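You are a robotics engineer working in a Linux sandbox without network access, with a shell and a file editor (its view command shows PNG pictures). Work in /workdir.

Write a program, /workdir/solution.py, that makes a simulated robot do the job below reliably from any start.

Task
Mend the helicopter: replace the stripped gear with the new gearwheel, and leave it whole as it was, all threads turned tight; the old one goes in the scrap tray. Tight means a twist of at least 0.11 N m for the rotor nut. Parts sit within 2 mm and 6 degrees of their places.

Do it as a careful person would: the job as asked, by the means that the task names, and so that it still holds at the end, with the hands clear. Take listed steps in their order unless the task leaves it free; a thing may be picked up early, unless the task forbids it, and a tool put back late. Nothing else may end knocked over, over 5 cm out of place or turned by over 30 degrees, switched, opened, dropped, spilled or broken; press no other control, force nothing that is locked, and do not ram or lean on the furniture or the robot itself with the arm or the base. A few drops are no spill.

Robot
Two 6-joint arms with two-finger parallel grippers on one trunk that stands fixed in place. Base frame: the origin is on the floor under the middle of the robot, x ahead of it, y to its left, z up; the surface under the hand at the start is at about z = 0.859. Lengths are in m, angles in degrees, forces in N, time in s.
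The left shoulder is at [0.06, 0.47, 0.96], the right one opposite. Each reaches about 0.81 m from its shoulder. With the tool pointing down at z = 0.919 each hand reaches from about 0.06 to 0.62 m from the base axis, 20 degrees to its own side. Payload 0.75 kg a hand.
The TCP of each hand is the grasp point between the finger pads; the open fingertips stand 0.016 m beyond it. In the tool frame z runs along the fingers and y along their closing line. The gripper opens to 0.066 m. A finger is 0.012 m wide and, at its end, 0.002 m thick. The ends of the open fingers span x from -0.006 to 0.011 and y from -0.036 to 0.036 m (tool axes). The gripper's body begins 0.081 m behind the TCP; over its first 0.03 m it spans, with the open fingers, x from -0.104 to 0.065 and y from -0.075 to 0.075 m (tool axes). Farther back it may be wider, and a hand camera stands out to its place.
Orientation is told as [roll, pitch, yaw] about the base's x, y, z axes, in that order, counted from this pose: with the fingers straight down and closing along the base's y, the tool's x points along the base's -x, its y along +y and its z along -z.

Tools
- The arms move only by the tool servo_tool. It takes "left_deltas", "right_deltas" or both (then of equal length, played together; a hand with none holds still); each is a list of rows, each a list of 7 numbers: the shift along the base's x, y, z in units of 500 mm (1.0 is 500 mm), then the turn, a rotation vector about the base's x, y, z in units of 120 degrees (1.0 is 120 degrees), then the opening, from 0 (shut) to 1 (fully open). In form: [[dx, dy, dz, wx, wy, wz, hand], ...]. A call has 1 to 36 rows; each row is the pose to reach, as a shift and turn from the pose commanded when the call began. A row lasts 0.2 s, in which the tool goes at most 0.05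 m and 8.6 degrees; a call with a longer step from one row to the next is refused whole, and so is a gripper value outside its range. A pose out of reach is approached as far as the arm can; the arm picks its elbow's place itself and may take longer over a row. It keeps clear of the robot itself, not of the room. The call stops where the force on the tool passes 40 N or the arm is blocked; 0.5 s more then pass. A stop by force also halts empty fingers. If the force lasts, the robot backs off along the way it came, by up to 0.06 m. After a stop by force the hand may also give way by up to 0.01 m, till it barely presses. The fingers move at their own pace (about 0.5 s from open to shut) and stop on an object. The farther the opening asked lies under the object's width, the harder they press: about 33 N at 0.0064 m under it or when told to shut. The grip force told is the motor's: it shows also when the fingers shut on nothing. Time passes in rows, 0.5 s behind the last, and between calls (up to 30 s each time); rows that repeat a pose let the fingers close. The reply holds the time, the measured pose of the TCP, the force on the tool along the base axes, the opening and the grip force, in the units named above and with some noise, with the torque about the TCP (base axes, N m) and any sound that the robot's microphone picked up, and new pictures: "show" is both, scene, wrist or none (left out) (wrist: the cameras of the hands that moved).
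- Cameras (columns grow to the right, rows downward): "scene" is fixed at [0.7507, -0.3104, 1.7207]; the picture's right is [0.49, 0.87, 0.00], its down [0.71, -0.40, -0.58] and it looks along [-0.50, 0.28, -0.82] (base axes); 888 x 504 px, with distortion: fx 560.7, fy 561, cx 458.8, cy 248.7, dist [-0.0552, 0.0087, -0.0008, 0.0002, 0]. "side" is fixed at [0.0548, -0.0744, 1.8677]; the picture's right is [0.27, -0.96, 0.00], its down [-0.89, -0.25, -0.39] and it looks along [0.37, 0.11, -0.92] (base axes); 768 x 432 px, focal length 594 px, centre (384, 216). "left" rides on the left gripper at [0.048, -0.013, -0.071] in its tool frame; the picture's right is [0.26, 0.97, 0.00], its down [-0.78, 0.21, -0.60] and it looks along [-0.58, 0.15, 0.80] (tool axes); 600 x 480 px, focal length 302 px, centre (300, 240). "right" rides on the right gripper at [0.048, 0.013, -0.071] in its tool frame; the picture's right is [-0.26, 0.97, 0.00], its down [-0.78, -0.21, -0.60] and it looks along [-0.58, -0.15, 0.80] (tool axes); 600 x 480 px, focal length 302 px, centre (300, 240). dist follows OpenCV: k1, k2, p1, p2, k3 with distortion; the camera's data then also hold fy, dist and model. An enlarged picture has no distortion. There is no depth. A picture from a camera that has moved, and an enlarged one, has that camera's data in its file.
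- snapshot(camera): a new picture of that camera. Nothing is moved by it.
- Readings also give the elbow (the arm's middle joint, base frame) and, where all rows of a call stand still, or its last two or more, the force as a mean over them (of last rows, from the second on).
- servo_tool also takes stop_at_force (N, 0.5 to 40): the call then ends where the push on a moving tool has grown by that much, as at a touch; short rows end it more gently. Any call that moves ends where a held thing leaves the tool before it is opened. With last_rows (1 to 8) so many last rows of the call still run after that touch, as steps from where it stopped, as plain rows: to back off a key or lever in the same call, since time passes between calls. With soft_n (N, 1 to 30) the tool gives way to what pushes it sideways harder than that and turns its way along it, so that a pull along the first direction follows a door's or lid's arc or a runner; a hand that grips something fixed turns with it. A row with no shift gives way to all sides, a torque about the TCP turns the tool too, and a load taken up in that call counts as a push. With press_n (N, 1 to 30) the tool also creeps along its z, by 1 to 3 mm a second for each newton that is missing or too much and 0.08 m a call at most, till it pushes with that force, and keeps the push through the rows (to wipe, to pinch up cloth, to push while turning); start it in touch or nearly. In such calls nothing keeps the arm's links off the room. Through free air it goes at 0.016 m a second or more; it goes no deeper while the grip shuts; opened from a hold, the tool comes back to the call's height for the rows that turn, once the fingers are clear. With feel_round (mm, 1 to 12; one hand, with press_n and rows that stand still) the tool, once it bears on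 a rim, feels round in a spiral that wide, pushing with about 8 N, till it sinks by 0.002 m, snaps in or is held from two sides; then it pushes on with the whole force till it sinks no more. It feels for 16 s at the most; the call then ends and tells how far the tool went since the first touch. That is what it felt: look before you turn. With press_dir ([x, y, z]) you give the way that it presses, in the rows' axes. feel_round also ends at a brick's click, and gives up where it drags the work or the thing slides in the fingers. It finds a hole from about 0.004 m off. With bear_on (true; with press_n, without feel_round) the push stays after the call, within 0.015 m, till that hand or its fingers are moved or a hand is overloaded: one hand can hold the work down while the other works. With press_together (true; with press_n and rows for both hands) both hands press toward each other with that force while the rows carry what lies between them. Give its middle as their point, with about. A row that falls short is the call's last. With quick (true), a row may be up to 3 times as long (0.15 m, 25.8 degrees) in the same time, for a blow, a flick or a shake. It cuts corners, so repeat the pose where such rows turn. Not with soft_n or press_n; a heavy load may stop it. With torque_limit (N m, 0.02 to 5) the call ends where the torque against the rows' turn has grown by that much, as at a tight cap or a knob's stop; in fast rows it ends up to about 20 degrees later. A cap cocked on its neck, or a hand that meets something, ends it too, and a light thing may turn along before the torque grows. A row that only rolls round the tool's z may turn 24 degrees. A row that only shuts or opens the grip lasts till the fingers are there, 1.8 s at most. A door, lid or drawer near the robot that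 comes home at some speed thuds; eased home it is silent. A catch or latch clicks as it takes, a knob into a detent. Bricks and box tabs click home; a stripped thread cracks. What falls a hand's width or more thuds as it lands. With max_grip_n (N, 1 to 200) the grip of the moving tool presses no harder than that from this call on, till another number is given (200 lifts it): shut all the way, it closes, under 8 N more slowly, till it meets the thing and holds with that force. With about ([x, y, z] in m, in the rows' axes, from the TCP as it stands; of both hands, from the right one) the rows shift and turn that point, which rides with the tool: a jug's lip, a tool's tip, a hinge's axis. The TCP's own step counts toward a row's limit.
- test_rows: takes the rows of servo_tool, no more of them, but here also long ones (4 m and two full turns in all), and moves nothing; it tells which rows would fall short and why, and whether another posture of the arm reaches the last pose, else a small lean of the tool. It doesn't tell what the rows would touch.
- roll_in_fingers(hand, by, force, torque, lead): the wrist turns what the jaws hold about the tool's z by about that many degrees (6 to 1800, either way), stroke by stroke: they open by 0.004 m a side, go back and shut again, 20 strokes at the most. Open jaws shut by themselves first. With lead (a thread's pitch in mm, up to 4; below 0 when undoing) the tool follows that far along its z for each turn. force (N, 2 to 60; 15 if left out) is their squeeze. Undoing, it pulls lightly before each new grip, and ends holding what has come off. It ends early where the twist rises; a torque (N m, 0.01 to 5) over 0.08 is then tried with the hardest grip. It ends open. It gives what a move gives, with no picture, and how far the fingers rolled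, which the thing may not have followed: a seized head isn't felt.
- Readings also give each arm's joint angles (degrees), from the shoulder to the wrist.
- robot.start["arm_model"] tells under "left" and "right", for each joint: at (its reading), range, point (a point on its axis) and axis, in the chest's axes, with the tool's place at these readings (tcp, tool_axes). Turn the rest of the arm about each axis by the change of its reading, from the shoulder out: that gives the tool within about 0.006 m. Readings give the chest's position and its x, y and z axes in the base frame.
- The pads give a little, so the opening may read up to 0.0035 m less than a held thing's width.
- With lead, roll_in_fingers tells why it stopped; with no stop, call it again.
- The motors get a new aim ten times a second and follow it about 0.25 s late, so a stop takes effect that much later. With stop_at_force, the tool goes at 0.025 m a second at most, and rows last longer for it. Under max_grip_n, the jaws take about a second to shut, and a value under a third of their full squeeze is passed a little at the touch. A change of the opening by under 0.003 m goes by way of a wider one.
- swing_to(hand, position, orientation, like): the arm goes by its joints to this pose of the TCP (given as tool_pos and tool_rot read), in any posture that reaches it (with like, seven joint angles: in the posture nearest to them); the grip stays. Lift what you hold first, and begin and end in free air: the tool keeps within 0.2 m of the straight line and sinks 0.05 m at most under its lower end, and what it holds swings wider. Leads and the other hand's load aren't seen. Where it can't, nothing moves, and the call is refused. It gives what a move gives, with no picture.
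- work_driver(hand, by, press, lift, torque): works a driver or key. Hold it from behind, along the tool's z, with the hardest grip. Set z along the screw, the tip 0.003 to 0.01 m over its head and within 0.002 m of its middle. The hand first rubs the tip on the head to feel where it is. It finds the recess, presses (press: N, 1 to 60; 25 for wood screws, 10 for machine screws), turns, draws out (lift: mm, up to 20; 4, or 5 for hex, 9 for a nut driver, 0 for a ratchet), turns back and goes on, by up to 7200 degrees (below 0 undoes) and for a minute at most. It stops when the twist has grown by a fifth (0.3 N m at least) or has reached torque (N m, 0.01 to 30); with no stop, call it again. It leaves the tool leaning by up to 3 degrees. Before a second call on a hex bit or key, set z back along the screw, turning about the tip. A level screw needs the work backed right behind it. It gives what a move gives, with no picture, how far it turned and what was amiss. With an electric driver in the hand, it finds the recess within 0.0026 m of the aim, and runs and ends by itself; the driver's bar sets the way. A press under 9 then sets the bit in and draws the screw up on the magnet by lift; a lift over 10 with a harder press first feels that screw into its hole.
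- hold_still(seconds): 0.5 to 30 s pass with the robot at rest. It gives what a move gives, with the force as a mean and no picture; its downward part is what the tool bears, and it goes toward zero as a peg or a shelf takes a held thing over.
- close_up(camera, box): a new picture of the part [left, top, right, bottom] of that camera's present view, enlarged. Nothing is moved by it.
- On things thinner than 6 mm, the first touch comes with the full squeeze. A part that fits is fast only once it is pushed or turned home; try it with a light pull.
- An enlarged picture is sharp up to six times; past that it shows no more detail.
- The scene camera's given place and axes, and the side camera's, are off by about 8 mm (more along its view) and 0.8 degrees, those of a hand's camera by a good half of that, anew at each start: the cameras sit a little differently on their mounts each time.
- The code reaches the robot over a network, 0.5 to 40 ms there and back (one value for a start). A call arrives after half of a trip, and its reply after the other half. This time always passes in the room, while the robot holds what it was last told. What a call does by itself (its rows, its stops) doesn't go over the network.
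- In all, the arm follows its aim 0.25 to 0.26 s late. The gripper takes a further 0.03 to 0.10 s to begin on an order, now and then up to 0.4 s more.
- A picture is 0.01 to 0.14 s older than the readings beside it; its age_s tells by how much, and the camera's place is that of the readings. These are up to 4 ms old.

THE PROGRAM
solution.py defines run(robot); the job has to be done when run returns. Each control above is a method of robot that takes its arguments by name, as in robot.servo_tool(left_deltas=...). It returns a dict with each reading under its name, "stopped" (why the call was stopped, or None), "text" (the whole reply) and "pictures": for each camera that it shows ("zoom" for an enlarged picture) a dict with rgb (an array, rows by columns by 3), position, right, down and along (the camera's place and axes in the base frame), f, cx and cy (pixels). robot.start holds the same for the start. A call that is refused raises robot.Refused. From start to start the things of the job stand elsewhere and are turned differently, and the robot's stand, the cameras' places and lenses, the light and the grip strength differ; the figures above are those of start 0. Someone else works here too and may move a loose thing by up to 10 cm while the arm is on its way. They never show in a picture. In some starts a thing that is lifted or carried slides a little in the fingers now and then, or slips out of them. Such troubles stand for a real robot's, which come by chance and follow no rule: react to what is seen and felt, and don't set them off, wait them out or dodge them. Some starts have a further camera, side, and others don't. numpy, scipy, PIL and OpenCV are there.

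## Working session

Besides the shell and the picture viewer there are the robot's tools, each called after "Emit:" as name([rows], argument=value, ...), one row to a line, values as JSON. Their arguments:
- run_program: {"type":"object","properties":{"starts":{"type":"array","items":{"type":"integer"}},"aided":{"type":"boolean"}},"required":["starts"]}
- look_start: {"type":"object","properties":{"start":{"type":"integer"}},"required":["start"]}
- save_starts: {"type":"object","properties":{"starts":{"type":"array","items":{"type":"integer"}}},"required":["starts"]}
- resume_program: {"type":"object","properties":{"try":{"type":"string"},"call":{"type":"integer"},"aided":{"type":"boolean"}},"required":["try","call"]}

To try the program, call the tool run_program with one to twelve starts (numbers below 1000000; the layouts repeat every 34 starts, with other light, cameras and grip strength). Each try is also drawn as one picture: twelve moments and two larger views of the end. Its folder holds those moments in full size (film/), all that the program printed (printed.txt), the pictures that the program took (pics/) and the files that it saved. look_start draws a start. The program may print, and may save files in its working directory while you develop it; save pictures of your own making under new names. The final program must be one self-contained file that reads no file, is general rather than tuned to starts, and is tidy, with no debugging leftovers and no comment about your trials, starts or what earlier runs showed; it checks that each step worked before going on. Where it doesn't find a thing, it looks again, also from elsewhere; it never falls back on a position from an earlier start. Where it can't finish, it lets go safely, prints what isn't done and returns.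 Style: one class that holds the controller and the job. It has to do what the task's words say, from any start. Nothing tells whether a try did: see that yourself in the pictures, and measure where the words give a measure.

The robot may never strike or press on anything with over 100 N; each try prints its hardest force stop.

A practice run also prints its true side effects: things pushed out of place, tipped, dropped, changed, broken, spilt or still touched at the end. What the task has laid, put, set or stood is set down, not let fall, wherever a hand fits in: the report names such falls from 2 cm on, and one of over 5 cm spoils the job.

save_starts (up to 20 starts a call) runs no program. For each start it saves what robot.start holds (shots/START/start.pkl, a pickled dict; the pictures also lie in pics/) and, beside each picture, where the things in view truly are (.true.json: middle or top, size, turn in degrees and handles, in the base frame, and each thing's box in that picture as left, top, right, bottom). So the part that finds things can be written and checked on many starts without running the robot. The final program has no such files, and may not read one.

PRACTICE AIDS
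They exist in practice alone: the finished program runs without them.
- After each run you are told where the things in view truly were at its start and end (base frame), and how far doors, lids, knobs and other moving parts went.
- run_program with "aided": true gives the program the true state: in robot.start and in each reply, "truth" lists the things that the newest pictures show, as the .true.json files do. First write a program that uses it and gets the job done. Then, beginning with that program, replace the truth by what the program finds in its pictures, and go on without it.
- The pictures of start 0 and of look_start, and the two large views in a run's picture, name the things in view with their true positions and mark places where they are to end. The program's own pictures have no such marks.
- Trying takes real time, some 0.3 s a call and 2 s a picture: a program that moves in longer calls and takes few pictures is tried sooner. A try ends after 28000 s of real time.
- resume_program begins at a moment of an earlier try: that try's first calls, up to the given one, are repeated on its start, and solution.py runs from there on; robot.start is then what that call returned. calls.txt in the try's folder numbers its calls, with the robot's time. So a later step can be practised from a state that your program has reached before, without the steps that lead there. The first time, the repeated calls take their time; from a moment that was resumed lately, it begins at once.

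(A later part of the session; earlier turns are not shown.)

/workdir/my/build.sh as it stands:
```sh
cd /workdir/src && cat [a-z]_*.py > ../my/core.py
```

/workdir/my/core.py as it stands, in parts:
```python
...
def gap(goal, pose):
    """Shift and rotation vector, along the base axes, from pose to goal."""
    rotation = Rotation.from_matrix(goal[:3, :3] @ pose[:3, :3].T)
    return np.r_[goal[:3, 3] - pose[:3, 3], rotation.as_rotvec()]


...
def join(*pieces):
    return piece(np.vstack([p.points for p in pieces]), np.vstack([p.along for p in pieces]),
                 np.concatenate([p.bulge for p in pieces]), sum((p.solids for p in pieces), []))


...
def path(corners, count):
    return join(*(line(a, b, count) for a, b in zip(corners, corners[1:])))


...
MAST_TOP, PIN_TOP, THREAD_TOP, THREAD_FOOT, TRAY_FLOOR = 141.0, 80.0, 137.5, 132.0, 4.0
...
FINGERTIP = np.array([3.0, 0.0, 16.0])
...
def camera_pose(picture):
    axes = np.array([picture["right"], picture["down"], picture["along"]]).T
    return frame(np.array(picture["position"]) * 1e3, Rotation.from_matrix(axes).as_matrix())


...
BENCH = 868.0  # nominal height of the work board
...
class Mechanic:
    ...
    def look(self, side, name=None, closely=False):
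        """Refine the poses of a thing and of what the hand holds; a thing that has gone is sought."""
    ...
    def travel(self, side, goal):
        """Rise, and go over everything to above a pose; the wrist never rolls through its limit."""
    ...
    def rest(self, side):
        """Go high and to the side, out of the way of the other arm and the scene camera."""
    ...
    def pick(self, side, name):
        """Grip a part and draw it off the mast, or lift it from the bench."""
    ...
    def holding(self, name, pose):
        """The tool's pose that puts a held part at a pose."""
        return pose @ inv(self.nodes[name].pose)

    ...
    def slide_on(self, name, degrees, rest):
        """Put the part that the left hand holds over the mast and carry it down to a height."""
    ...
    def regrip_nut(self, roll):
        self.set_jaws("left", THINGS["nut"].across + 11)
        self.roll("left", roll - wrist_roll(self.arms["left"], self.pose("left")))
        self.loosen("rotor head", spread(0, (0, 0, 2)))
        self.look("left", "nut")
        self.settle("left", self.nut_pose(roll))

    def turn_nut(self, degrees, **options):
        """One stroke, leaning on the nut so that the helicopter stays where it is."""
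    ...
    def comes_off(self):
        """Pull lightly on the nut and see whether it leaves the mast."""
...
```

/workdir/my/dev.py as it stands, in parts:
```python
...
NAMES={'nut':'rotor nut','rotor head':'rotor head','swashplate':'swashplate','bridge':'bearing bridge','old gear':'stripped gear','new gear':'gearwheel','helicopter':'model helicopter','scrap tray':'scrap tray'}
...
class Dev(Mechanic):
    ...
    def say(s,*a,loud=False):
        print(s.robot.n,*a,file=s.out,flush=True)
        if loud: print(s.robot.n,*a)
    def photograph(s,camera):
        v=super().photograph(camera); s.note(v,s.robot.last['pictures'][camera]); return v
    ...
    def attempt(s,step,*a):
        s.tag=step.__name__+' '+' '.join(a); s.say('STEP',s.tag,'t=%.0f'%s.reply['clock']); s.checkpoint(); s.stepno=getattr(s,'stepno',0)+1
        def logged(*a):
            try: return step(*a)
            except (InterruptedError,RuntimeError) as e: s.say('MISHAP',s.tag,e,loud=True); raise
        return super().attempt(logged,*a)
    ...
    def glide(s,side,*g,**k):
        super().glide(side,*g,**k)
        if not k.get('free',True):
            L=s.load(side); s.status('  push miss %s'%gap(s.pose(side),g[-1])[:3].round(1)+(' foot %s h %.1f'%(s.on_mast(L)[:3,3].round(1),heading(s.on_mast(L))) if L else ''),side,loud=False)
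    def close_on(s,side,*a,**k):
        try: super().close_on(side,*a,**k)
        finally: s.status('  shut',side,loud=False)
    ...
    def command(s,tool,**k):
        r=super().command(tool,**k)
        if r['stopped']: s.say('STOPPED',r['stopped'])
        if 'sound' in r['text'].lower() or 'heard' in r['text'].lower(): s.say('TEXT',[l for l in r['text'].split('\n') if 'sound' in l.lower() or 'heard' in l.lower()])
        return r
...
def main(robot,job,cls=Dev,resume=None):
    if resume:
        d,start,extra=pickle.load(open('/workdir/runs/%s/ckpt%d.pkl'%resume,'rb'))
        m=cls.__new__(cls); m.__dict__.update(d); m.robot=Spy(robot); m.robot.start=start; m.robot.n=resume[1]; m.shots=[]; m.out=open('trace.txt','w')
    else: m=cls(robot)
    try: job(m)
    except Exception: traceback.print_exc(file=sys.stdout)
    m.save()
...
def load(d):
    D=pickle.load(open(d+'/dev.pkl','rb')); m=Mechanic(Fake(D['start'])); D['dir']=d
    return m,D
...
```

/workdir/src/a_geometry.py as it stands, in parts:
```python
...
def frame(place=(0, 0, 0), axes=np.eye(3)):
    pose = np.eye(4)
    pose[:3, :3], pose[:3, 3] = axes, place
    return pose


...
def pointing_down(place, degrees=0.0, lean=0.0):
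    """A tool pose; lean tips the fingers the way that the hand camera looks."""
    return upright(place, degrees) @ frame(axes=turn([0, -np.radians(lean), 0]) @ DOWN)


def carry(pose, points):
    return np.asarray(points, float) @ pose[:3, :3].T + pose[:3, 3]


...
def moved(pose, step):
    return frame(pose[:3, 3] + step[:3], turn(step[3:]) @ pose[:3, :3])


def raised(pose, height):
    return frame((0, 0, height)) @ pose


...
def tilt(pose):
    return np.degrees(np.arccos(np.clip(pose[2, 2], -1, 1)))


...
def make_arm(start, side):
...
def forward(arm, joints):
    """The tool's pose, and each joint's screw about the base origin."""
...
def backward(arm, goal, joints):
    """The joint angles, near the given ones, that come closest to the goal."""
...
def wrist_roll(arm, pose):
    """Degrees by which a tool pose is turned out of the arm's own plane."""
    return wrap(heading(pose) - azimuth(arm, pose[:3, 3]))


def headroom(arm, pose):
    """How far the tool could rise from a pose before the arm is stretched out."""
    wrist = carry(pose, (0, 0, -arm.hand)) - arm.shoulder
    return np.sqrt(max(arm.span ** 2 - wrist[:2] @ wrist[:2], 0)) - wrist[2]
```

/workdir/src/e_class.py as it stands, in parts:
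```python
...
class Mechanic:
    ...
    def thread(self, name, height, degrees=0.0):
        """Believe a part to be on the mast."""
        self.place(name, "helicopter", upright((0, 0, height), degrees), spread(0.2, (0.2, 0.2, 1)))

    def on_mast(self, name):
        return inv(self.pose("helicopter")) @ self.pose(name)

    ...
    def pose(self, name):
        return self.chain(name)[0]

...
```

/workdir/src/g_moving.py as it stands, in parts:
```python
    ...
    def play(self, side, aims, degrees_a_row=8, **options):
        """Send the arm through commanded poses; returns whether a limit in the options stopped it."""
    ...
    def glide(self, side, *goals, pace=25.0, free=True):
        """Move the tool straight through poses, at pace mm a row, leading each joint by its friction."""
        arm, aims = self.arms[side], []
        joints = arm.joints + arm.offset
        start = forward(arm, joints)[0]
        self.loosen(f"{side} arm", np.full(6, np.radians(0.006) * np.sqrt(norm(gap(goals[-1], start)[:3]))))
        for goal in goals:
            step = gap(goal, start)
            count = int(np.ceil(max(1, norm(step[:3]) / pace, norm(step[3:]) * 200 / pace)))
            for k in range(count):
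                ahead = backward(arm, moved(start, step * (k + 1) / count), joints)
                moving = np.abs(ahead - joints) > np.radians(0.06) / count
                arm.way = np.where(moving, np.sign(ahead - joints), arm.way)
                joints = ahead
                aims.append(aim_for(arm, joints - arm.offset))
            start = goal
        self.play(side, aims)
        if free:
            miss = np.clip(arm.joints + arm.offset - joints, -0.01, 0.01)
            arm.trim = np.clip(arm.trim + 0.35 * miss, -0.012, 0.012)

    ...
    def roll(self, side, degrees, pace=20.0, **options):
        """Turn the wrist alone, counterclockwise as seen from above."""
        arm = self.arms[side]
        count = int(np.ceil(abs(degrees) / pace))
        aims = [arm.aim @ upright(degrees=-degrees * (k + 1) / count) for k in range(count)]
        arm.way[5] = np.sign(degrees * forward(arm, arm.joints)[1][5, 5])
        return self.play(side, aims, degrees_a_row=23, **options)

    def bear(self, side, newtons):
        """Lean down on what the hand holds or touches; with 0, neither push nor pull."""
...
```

```bash
cd /workdir && python3 - <<'E'
import sys; sys.path.insert(0,'my')
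from dev import *
m,D=load('runs/016_start0')
print(D['shots'][30]['pic']); print(D['shots'][31]['pic'])
L={n:(name,k,r) for n,name,k,r in D['log']}
for i,s in enumerate(D['shots']):
    side=s['camera'].split()[0]
    if side=='scene': continue
    a=m.arms[side]; q=s['before'][1][side][0]
    P=forward(a,q)[0]; X=inv(P)@camera_pose(s['pic'])@inv(a.mount); g=gap(X,np.eye(4))
    print(i,s['n'],L[s['n']][0],g[:3].round(2),np.degrees(g[3:]).round(2))
E
```

```text
{'position': array([0.4 , 0.15, 1.12]), 'right': array([ 0.52,  0.85, -0.02]), 'down': array([ 0.68, -0.41,  0.61]), 'along': array([ 0.51, -0.33, -0.79]), 'f': 301.7, 'cx': 300.0, 'cy': 240.0, 'age_s': 0.127}
{'position': array([0.4 , 0.15, 1.12]), 'right': array([ 0.53,  0.85, -0.02]), 'down': array([ 0.68, -0.41,  0.61]), 'along': array([ 0.51, -0.33, -0.79]), 'f': 663.6, 'cx': 298.8, 'cy': 288.6, 'age_s': 0.134}
1 5 snapshot [0.23 0.52 0.09] [ 0.05 -0.06  0.06]
2 7 snapshot [ 0.15  0.75 -0.12] [-0.02 -0.07  0.08]
3 9 snapshot [ 0.75  1.1  -0.04] [-0.02 -0.05  0.02]
4 12 snapshot [ 0.09 -0.49 -0.22] [ 0.07 -0.02 -0.02]
5 14 snapshot [0.1  0.38 0.16] [ 0.03 -0.01  0.09]
6 16 snapshot [ 0.23  0.07 -0.03] [ 0.03 -0.01  0.03]
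7 18 snapshot [0.18 0.03 0.09] [ 0.08 -0.    0.08]
8 20 snapshot [ 0.01 -0.08  0.1 ] [ 0.05 -0.03  0.06]
9 22 snapshot [0.11 0.16 0.16] [ 0.01 -0.    0.05]
10 24 snapshot [-0.12 -0.22  0.06] [ 0.06 -0.05  0.02]
11 26 snapshot [ 0.18 -0.04  0.02] [ 0.05 -0.05  0.06]
12 28 snapshot [-0.07  0.43  0.15] [ 0.01 -0.06  0.08]
13 32 snapshot [1.92 0.07 0.18] [-0.02  0.02  0.09]
14 34 snapshot [ 1.73 -0.06  0.31] [ 0.07 -0.04  0.09]
15 47 snapshot [ 1.66 -0.12  0.04] [ 0.07 -0.03  0.07]
16 59 snapshot [ 1.8  -0.07 -0.09] [0.07 0.01 0.15]
17 72 snapshot [ 2.01 -0.01 -0.12] [0.04 0.01 0.14]
18 85 snapshot [ 1.59 -0.05 -0.08] [ 0.08 -0.05  0.17]
19 97 snapshot [ 1.8  -0.03  0.08] [0.03 0.02 0.19]
20 110 snapshot [ 1.65 -0.05 -0.1 ] [0.01 0.01 0.02]
21 123 snapshot [1.89 0.02 0.12] [0.06 0.04 0.14]
22 131 snapshot [ 1.35 -0.96 -0.07] [ 0.05 -0.04  0.01]
23 132 close_up [ 1.36 -0.96 -0.06] [ 0.05 -0.03  0.01]
24 136 snapshot [-0.14  0.23  0.34] [ 0.02 -0.    0.05]
25 141 snapshot [ 0.09  0.33 -0.15] [0.03 0.01 0.01]
26 144 snapshot [0.1  0.06 0.24] [ 0.06 -0.04  0.01]
27 146 snapshot [ 0.03 -0.02  0.33] [ 0.07 -0.05  0.06]
28 151 snapshot [-0.03 -0.08  0.11] [0.06 0.02 0.05]
29 152 close_up [-0.15 -0.06 -0.  ] [0.06 0.01 0.05]
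30 154 snapshot [0.45 0.47 0.17] [ 0.   -0.04  0.05]
31 155 close_up [-0.22  0.2   0.26] [ 0.08 -0.2   0.28]
32 158 snapshot [ 0.36  0.59 -0.02] [-0.07 -0.04  0.03]
33 159 close_up [ 0.33  0.69 -0.06] [-0.17 -0.06  0.05]
34 164 snapshot [ 1.25 -0.84  0.33] [0.1  0.02 0.06]
35 167 snapshot [0.33 0.55 0.11] [0.02 0.02 0.09]
```

```bash
cd /workdir && cat > solution.py <<'E'
import sys; sys.path.insert(0,'/workdir/my')
from dev import *
def job(m):
    m.rest('right'); m.rest('left')
    def watch(tag,goal):
        out=[]
        for k in range(4):
            if k: m.command('hold_still',seconds=0.5)
            T=m.pose('left'); out.append(np.r_[carry(T,FINGERTIP)-carry(goal,FINGERTIP),np.degrees(gap(T,goal)[3:])])
        m.say(tag,out[-1][:3].round(1),' '.join('%.1f/%.2f'%(norm((o-out[-1])[:3]),norm((o-out[-1])[3:])) for o in out[:-1]),loud=True)
    A=pointing_down((440,120,BENCH+215),-45); B=pointing_down((420,380,BENCH+215),-10); C=pointing_down((330,200,BENCH+215),60)
    for g in (A,B,C,A,C,B,A):
        m.travel('left',g); watch('travel',g)
    rng=np.random.default_rng(1)
    for k in range(5):
        g=raised(A,-14); m.glide('left',g,pace=1.0); watch('down',g)
        for j in range(2):
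            g=frame((*rng.normal(size=2)*1.2,0))@raised(A,-14); m.glide('left',g,pace=.5); watch(' aside',g)
        m.glide('left',A,pace=4); watch('up',A)
def run(robot): main(robot,job)
E
```

```text
(no output)
```

Emit:
run_program(starts=[0], aided=true)

```text
start 0: the program ran to its end; ended at 173 s after 112 calls; force stops 0; side effects: none; picture: runs/017_start0/film.png
truly, at the start (base frame, m): gearwheel middle [0.348, 0.279, 0.876], turned -93.0 degrees; bearing bridge middle [0.448, 0.12, 0.945], turned -90.0 degrees; swashplate middle [0.448, 0.12, 0.961], turned -90.0 degrees; rotor head middle [0.448, 0.12, 0.985], turned -90.0 degrees; rotor nut middle [0.448, 0.12, 1.006], turned -90.0 degrees; stripped gear middle [0.448, 0.12, 0.928], turned -90.0 degrees; scrap tray top [0.413, -0.265, 0.872], turned -90.0 degrees; model helicopter middle [0.448, 0.042, 0.938], turned -90.0 degrees; scrap tray middle [0.413, -0.265, 0.881], turned -90.0 degrees; nut driver middle [0.605, 0.27, 0.877], turned 180.0 degrees; brass wool ball middle [0.62, -0.04, 0.888], turned -90.0 degrees
truly, at the end (base frame, m): gearwheel middle [0.348, 0.279, 0.876], turned -93.0 degrees; bearing bridge middle [0.448, 0.12, 0.945], turned -90.0 degrees; swashplate middle [0.448, 0.12, 0.961], turned -90.0 degrees; rotor head middle [0.448, 0.12, 0.985], turned -90.0 degrees; rotor nut middle [0.448, 0.12, 1.006], turned -90.0 degrees; stripped gear middle [0.448, 0.12, 0.928], turned -90.0 degrees; scrap tray top [0.413, -0.265, 0.872], turned -90.0 degrees; model helicopter middle [0.448, 0.042, 0.938], turned -90.0 degrees; speed controller board middle [0.64, 0.14, 0.882], turned -90.0 degrees; nut driver middle [0.605, 0.27, 0.877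], turned 180.0 degrees; brass wool ball middle [0.62, -0.04, 0.888], turned -90.0 degrees; solder reel middle [0.7, 0.045, 0.88], turned -90.0 degrees; flight battery middle [0.665, 0.341, 0.883], turned 91.0 degrees; soldering iron stand middle [0.685, -0.04, 0.889], turned -90.0 degrees; soldering iron middle [0.699, -0.04, 0.907], turned -90.0 degrees; temperature dial middle [0.811, 0.106, 0.948], turned to 0.0 degrees (shut 0.0, open 240.0)
truly, parts that move: soldering station switch turns from -12 (shut) to 12 (open) degrees: -12 at the start, -12 to -12 on the way, -12 at the end; temperature dial turns from 0 (shut) to 240 (open) degrees: 0 at the start, 0 to 0 on the way, 0 at the end; throttle stick turns from -27 (shut) to 27 (open) degrees: -27 at the start, -27 to -27 on the way, -27 at the end
7 travel [ -0.5   1.3 -20. ] 0.6/0.14 0.2/0.10 0.1/0.00
11 travel [ 1.1 -0.3  0.2] 0.4/0.00 0.2/0.00 0.1/0.00
15 travel [ 1.1 -1.5 -0.7] 1.3/0.24 0.2/0.00 0.1/0.00
19 travel [  0.8  -0.9 -19.2] 1.1/0.20 0.2/0.10 0.1/0.10
23 travel [-0.2  0.5 -0.6] 0.5/0.00 0.2/0.00 0.1/0.00
27 travel [ 0.8  0.4 -0.1] 0.4/0.20 0.3/0.10 0.1/0.00
31 travel [  1.2  -2.1 -20.2] 1.3/0.14 0.2/0.10 0.1/0.10
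35 down [ 1.5 -1.4 -5.1] 0.4/0.00 0.2/0.00 0.1/0.00
39  aside [-2.6  1.9  4.2] 0.8/0.14 0.7/0.14 0.6/0.10
43  aside [ 0.3 -0.1  0.6] 0.2/0.10 0.1/0.10 0.1/0.00
47 up [-2.4  1.3 -1.6] 0.4/0.10 0.2/0.10 0.1/0.00
51 down [-0.3  0.1  2.2] 0.4/0.10 0.2/0.10 0.1/0.00
55  aside [-0.3 -0.5  0.2] 0.3/0.10 0.2/0.10 0.1/0.00
59  aside [ 0.4  0.1 -0.8] 0.4/0.00 0.2/0.00 0.1/0.00
63 up [ -7.8   8.2 -59.4] 0.4/0.10 0.3/0.10 0.1/0.10
68 down [-1.7 -0.5 -1.4] 0.7/0.10 0.4/0.10 0.3/0.10
72  aside [ 0.8  0.5 -2.6] 0.4/0.00 0.2/0.00 0.2/0.00
76  aside [ 0.4  0.7 -0.7] 0.6/0.00 0.5/0.00 0.2/0.00
80 up [-5.9  5.6 -0.5] 1.8/0.40 0.2/0.00 0.1/0.00
84 down [ 1.  -0.4 -8.9] 0.4/0.10 0.3/0.10 0.1/0.00
88  aside [-1.7  0.3  9.1] 0.4/0.00 0.2/0.10 0.1/0.00
92  aside [ 1.  -1.4 -5.6] 0.5/0.10 0.3/0.10 0.2/0.10
96 up [-4.6  7.4  1.3] 2.1/0.41 0.3/0.14 0.2/0.10
100 down [ 0.3 -2.  -0. ] 0.7/0.30 0.2/0.00 0.1/0.00
104  aside [0.4 0.6 0.3] 0.5/0.10 0.4/0.10 0.2/0.10
108  aside [-0.2  1.3  0.5] 0.4/0.10 0.4/0.10 0.2/0.00
112 up [-11.2  10.1 -56.9] 2.4/0.16 0.2/0.00 0.1/0.00
```

```bash
cd /workdir && python3 - <<'E'
import sys; sys.path.insert(0,'my')
from dev import *
import json,glob
out=[]
for d in sorted(glob.glob('shots/*'),key=lambda x:int(x.split('/')[1])):
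    st=pickle.load(open(d+'/start.pkl','rb')); TR={x['name']:x for x in json.load(open(d+'/pics/000_scene.true.json'))['things']}
    a=make_arm(st,'left'); p=np.array(TR['rotor nut']['centre'])*1e3; g=np.array(TR['gearwheel']['centre'])*1e3
    P=pointing_down((p[0],p[1],BENCH+16)); out.append((int(d.split('/')[1]),*p[:2].round(),round(norm((p-a.shoulder)[:2])),round(headroom(a,P)),TR['model helicopter']['yaw'],*(g-p)[:2].round()))
for o in out: print(*o,end=' | ')
E
```

```text
0 448.0 120.0 522 170 -90.0 -100.0 159.0 | 1 398.0 120.0 487 226 -90.0 52.0 267.0 | 2 398.0 70.0 524 168 -90.0 -120.0 168.0 | 3 448.0 120.0 522 169 -90.0 -130.0 116.0 | 4 448.0 270.0 437 287 -90.0 -88.0 200.0 | 5 448.0 270.0 436 287 -90.0 -7.0 229.0 | 6 398.0 220.0 420 303 -90.0 -116.0 211.0 | 7 448.0 120.0 523 170 -90.0 -115.0 114.0 | 8 398.0 70.0 524 167 -90.0 -27.0 223.0 | 9 398.0 70.0 524 167 -90.0 33.0 274.0 | 10 448.0 120.0 522 170 -90.0 -125.0 79.0 | 11 448.0 120.0 522 170 -90.0 -115.0 132.0 | 12 398.0 120.0 487 226 -90.0 -85.0 200.0 | 13 398.0 70.0 524 167 -90.0 -96.0 189.0 | 14 398.0 170.0 452 270 -90.0 -112.0 165.0 | 15 448.0 220.0 462 258 -90.0 -117.0 72.0 | 16 398.0 220.0 420 303 -90.0 -110.0 131.0 | 17 448.0 270.0 436 287 -90.0 -28.0 210.0 | 18 398.0 120.0 486 226 -90.0 -98.0 157.0 | 19 398.0 170.0 452 269 -90.0 -113.0 24.0 | 20 448.0 120.0 523 170 -90.0 41.0 243.0 | 21 398.0 120.0 487 226 -90.0 15.0 214.0 | 22 398.0 120.0 487 226 -90.0 47.0 196.0 | 23 448.0 120.0 522 170 -90.0 -98.0 205.0 | 24 448.0 120.0 523 169 -90.0 -111.0 189.0 | 25 448.0 170.0 491 220 -90.0 -89.0 280.0 | 26 498.0 220.0 504 200 -90.0 -61.0 211.0 | 27 448.0 270.0 437 287 -90.0 -95.0 192.0 | 28 448.0 270.0 436 287 -90.0 35.0 188.0 | 29 398.0 170.0 452 270 -90.0 -113.0 84.0 | 30 448.0 120.0 523 170 -90.0 -95.0 183.0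 | 31 498.0 220.0 504 200 -90.0 99.0 -8.0 | 32 448.0 120.0 523 169 -90.0 -44.0 196.0 | 33 398.0 170.0 452 270 -90.0 26.0 249.0 | 34 448.0 120.0 522 170 -90.0 -100.0 159.0 | 35 398.0 120.0 486 226 -90.0 52.0 267.0 | 36 398.0 70.0 523 168 -90.0 -120.0 168.0 | 37 448.0 120.0 523 169 -90.0 -130.0 116.0 | 38 448.0 270.0 436 287 -90.0 -88.0 200.0 | 39 448.0 270.0 437 287 -90.0 -7.0 229.0 | 
```

```bash
cd /workdir && python3 - <<'E'
def sub(p,a,b,n=1):
    s=open(p).read(); assert s.count(a)>=1,(p,a); open(p,'w').write(s.replace(a,b))
m='src/g_moving.py'
sub(m,'''                ahead = backward(arm, moved(start, step * (k + 1) / count), joints)
''','''                pose = moved(start, step * (k + 1) / count)
                if headroom(arm, pose) < -30:
                    raise RuntimeError(f"the {side} arm does not reach so far")
                ahead = backward(arm, raised(pose, min(0, headroom(arm, pose))), joints)
''')
sub(m,'''        self.play(side, aims)
        if free:''','''        self.play(side, aims + aims[-1:] * 3)
        if free:''')
sub(m,'''return self.play(side, aims, degrees_a_row=23, **options)''','''return self.play(side, aims + aims[-1:] * 2, degrees_a_row=23, **options)''')
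E
bash my/build.sh
cat > solution.py <<'E'
import sys; sys.path.insert(0,'/workdir/my')
from dev import *
def tr(m):
    return [(n,m.robot.truth[NAMES[n]]['yaw'],m.robot.truth[NAMES[n]]['centre'][2]) for n in ('nut','rotor head','helicopter')]
def job(m):
    m.attempt(m.get_ready); m.attempt(m.undo_nut); m.attempt(m.lay_aside,'nut')
    m.pick('left','nut')
    arm=m.arms['left']
    for k in range(4):
        P=raised(m.pose('helicopter'),THREAD_TOP)
        deg=150-wrist_roll(arm,m.holding('nut',P))
        m.slide_on('nut',deg,THREAD_TOP+1)
        m.look('left','helicopter',closely=True)
        m.say('foot',m.on_mast('nut')[:3,3],tilt(m.on_mast('nut')),tr(m))
        m.thread('nut',THREAD_TOP)
        m.turn_nut(-300,torque_limit=.2)
        m.say(tr(m))
        off=m.comes_off(); m.say('off',off,tr(m))
        if not off: break
    else: return
    for k in range(5):
        m.regrip_nut(150)
        m.close_on('left','nut',12)
        m.turn_nut(-300,torque_limit=.2); m.say(tr(m))
    n=0
    for k in range(3):
        m.regrip_nut(150)
        m.close_on('left','nut')
        m.bear('left',5)
        for j in range(25):
            m.roll('left',-12)
            lag=np.degrees(gap(arm.aim,forward(arm,arm.joints)[0])[5]); tz=m.reply['left_wrist_torque'][2]
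            if tz>0.16: n+=1; m.photograph('left')
            m.say('RAMP',k,j,'lag %.2f'%lag,'Tz',tz,*tr(m))
            if n>10: return
        m.bear('left',0)
def run(robot): main(robot,job)
E
```

```text
(no output)
```

Emit:
run_program(starts=[0,32,19], aided=true)

```text
start 0: the program ran to its end; ended at 500 s after 309 calls; force stops 0; side effects: heli body was pushed out of place; heli nut is still touched; picture: runs/018_start0/film.png
truly, at the start (base frame, m): gearwheel middle [0.348, 0.279, 0.876], turned -93.0 degrees; bearing bridge middle [0.448, 0.12, 0.945], turned -90.0 degrees; swashplate middle [0.448, 0.12, 0.961], turned -90.0 degrees; rotor head middle [0.448, 0.12, 0.985], turned -90.0 degrees; rotor nut middle [0.448, 0.12, 1.006], turned -90.0 degrees; stripped gear middle [0.448, 0.12, 0.928], turned -90.0 degrees; scrap tray top [0.413, -0.265, 0.872], turned -90.0 degrees; model helicopter middle [0.448, 0.042, 0.938], turned -90.0 degrees; scrap tray middle [0.413, -0.265, 0.881], turned -90.0 degrees; nut driver middle [0.605, 0.27, 0.877], turned 180.0 degrees; brass wool ball middle [0.62, -0.04, 0.888], turned -90.0 degrees
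truly, at the end (base frame, m): gearwheel middle [0.348, 0.279, 0.876], turned -93.0 degrees; bearing bridge middle [0.435, 0.13, 0.945], turned -179.0 degrees; swashplate middle [0.434, 0.131, 0.961], turned 152.0 degrees; rotor head middle [0.435, 0.131, 0.985], turned -46.0 degrees; rotor nut middle [0.434, 0.13, 1.006], turned 48.0 degrees; stripped gear middle [0.434, 0.13, 0.928], turned -179.0 degrees; scrap tray top [0.413, -0.265, 0.872], turned -90.0 degrees; model helicopter middle [0.357, 0.129, 0.938], turned -179.0 degrees; speed controller board middle [0.64, 0.14, 0.882], turned -90.0 degrees; nut driver middle [0.605, 0.27, 0.877], turned 180.0 degrees; brass wool ball middle [0.62, -0.04, 0.888], turned -90.0 degrees; solder reel middle [0.7, 0.045, 0.88], turned -90.0 degrees; flight battery middle [0.665, 0.341, 0.883], turned 91.0 degrees; soldering iron stand middle [0.685, -0.04, 0.889], turned -90.0 degrees; soldering iron middle [0.699, -0.04, 0.907], turned -90.0 degrees; temperature dial middle [0.811, 0.106, 0.948], turned to 0.0 degrees (shut 0.0, open 240.0)
truly, parts that move: pitch stick turns from 0 (shut) to 27 (open) degrees: -0 at the start, -0 to -0 on the way, -0 at the end; roll gimbal turns from 0 (shut) to 25 (open) degrees: 0 at the start, 0 to 0 on the way, 0 at the end; tape measure hook slides from 0 (shut) to 50 (open) mm: -0 at the start, -0 to -0 on the way, -0 at the end; rear left motor turns from 0 (shut) to 360 (open) degrees: -0 at the start, -0 to -0 on the way, -0 at the end; temperature dial turns from 0 (shut) to 240 (open) degrees: 0 at the start, 0 to 0 on the way, 0 at the end; throttle stick turns from -27 (shut) to 27 (open) degrees: -27 at the start, -27 to -27 on the way, -27 at the end; transmitter power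 switch turns from -12 (shut) to 12 (open) degrees: -12 at the start, -12 to -12 on the way, -12 at the end

start 32: the program ran to its end; ended at 429 s after 231 calls; force stops 0; side effects: none; picture: runs/018_start32/film.png
truly, at the start (base frame, m): gearwheel middle [0.404, 0.316, 0.876], turned 99.0 degrees; bearing bridge middle [0.448, 0.12, 0.945], turned -90.0 degrees; swashplate middle [0.448, 0.12, 0.961], turned -90.0 degrees; rotor head middle [0.448, 0.12, 0.985], turned -90.0 degrees; rotor nut middle [0.448, 0.12, 1.006], turned -90.0 degrees; stripped gear middle [0.448, 0.12, 0.928], turned -90.0 degrees; scrap tray top [0.413, -0.265, 0.872], turned -90.0 degrees; model helicopter middle [0.448, 0.042, 0.938], turned -90.0 degrees; scrap tray middle [0.413, -0.265, 0.881], turned -90.0 degrees; brass wool ball middle [0.62, -0.04, 0.888], turned -90.0 degrees; nut driver middle [0.605, 0.27, 0.877], turned 180.0 degrees; speed controller board middle [0.64, 0.14, 0.882], turned -90.0 degrees
truly, at the end (base frame, m): gearwheel middle [0.404, 0.316, 0.876], turned 99.0 degrees; bearing bridge middle [0.442, 0.121, 0.945], turned -91.0 degrees; swashplate middle [0.442, 0.121, 0.961], turned -90.0 degrees; rotor head middle [0.442, 0.121, 0.985], turned -59.0 degrees; rotor nut middle [0.442, 0.121, 1.01], turned -79.0 degrees; stripped gear middle [0.442, 0.121, 0.928], turned -91.0 degrees; scrap tray top [0.413, -0.265, 0.872], turned -90.0 degrees; model helicopter middle [0.441, 0.043, 0.938], turned -91.0 degrees; nut driver middle [0.605, 0.27, 0.877], turned 180.0 degrees; speed controller board middle [0.64, 0.14, 0.882], turned -90.0 degrees; flight battery middle [0.665, 0.341, 0.883], turned 91.0 degrees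; pitch stick middle [0.768, 0.306, 0.928], turned to -0.0 degrees (shut 0.0, open 27.0); solder reel middle [0.7, 0.045, 0.88], turned -90.0 degrees; brass wool ball middle [0.62, -0.04, 0.888], turned -90.0 degrees; blue battery plus lead middle [0.653, 0.437, 0.872]; blue battery minus lead middle [0.661, 0.437, 0.872]
truly, parts that move: pitch stick turns from 0 (shut) to 27 (open) degrees: -0 at the start, -0 to -0 on the way, -0 at the end; roll gimbal turns from 0 (shut) to 25 (open) degrees: 0 at the start, 0 to 0 on the way, 0 at the end; tape measure hook slides from 0 (shut) to 50 (open) mm: -0 at the start, -0 to -0 on the way, -0 at the end; rear left motor turns from 0 (shut) to 360 (open) degrees: -0 at the start, -0 to -0 on the way, -0 at the end; throttle stick turns from -27 (shut) to 27 (open) degrees: -27 at the start, -27 to -27 on the way, -27 at the end; temperature dial turns from 0 (shut) to 240 (open) degrees: 0 at the start, 0 to 0 on the way, 0 at the end; transmitter power switch turns from -12 (shut) to 12 (open) degrees: -12 at the start, -12 to -12 on the way, -12 at the end; yaw gimbal turns from 0 (shut) to 25 (open) degrees: 0 at the start, 0 to 0 on the way, 0 at the end
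Traceback (most recent call last):
  File "/workdir/my/dev.py", line 98, in main
    try: job(m)
         ~~~^^^
  File "solution.py", line 22, in job
    m.regrip_nut(150)
    ~~~~~~~~~~~~^^^^^
  File "/workdir/my/core.py", line 1213, in regrip_nut
    self.look("left", "nut")
    ~~~~~~~~~^^^^^^^^^^^^^^^
  File "/workdir/my/core.py", line 840, in look
    raise InterruptedError(f"the {base} was not where it had been")
InterruptedError: the helicopter was not where it had been

start 19: the program ran to its end; ended at 543 s after 336 calls; force stops 0; side effects: heli body was pushed out of place; heli nut is still touched; picture: runs/018_start19/film.png
truly, at the start (base frame, m): gearwheel middle [0.285, 0.194, 0.876], turned 55.0 degrees; bearing bridge middle [0.398, 0.17, 0.945], turned -90.0 degrees; swashplate middle [0.398, 0.17, 0.961], turned -90.0 degrees; rotor head middle [0.398, 0.17, 0.985], turned -90.0 degrees; rotor nut middle [0.398, 0.17, 1.006], turned -90.0 degrees; stripped gear middle [0.398, 0.17, 0.928], turned -90.0 degrees; scrap tray top [0.363, -0.215, 0.872], turned -90.0 degrees; model helicopter middle [0.398, 0.092, 0.938], turned -90.0 degrees; scrap tray middle [0.363, -0.215, 0.881], turned -90.0 degrees; nut driver middle [0.555, 0.32, 0.877], turned 180.0 degrees; speed controller board middle [0.59, 0.19, 0.882], turned -90.0 degrees; flight battery middle [0.615, 0.391, 0.883], turned 91.0 degrees
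truly, at the end (base frame, m): gearwheel middle [0.285, 0.194, 0.876], turned 55.0 degrees; bearing bridge middle [0.389, 0.171, 0.945], turned -173.0 degrees; swashplate middle [0.389, 0.171, 0.961], turned -173.0 degrees; rotor head middle [0.389, 0.171, 0.985], turned -173.0 degrees; rotor nut middle [0.389, 0.171, 1.006], turned 38.0 degrees; stripped gear middle [0.389, 0.171, 0.928], turned -173.0 degrees; scrap tray top [0.363, -0.215, 0.872], turned -90.0 degrees; model helicopter middle [0.311, 0.162, 0.938], turned -173.0 degrees; speed controller board middle [0.59, 0.19, 0.882], turned -90.0 degrees; brass wool ball middle [0.57, 0.01, 0.888], turned -90.0 degrees; nut driver middle [0.555, 0.32, 0.877], turned 180.0 degrees; solder reel middle [0.65, 0.095, 0.88], turned -90.0 degrees; soldering iron stand middle [0.635, 0.01, 0.889], turned -90.0 degrees; flight battery middle [0.615, 0.391, 0.883], turned 91.0 degrees; soldering iron middle [0.649, 0.01, 0.907], turned -90.0 degrees; temperature dial middle [0.761, 0.156, 0.948], turned to 0.0 degrees (shut 0.0, open 240.0)
truly, parts that move: pitch stick turns from 0 (shut) to 27 (open) degrees: -0 at the start, -0 to -0 on the way, -0 at the end; roll gimbal turns from 0 (shut) to 25 (open) degrees: 0 at the start, 0 to 0 on the way, 0 at the end; throttle stick turns from -27 (shut) to 27 (open) degrees: -27 at the start, -27 to -27 on the way, -27 at the end; tape measure hook slides from 0 (shut) to 50 (open) mm: -0 at the start, -0 to -0 on the way, -0 at the end; temperature dial turns from 0 (shut) to 240 (open) degrees: 0 at the start, 0 to 0 on the way, 0 at the end; transmitter power switch turns from -12 (shut) to 12 (open) degrees: -12 at the start, -12 to -12 on the way, -12 at the end
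```

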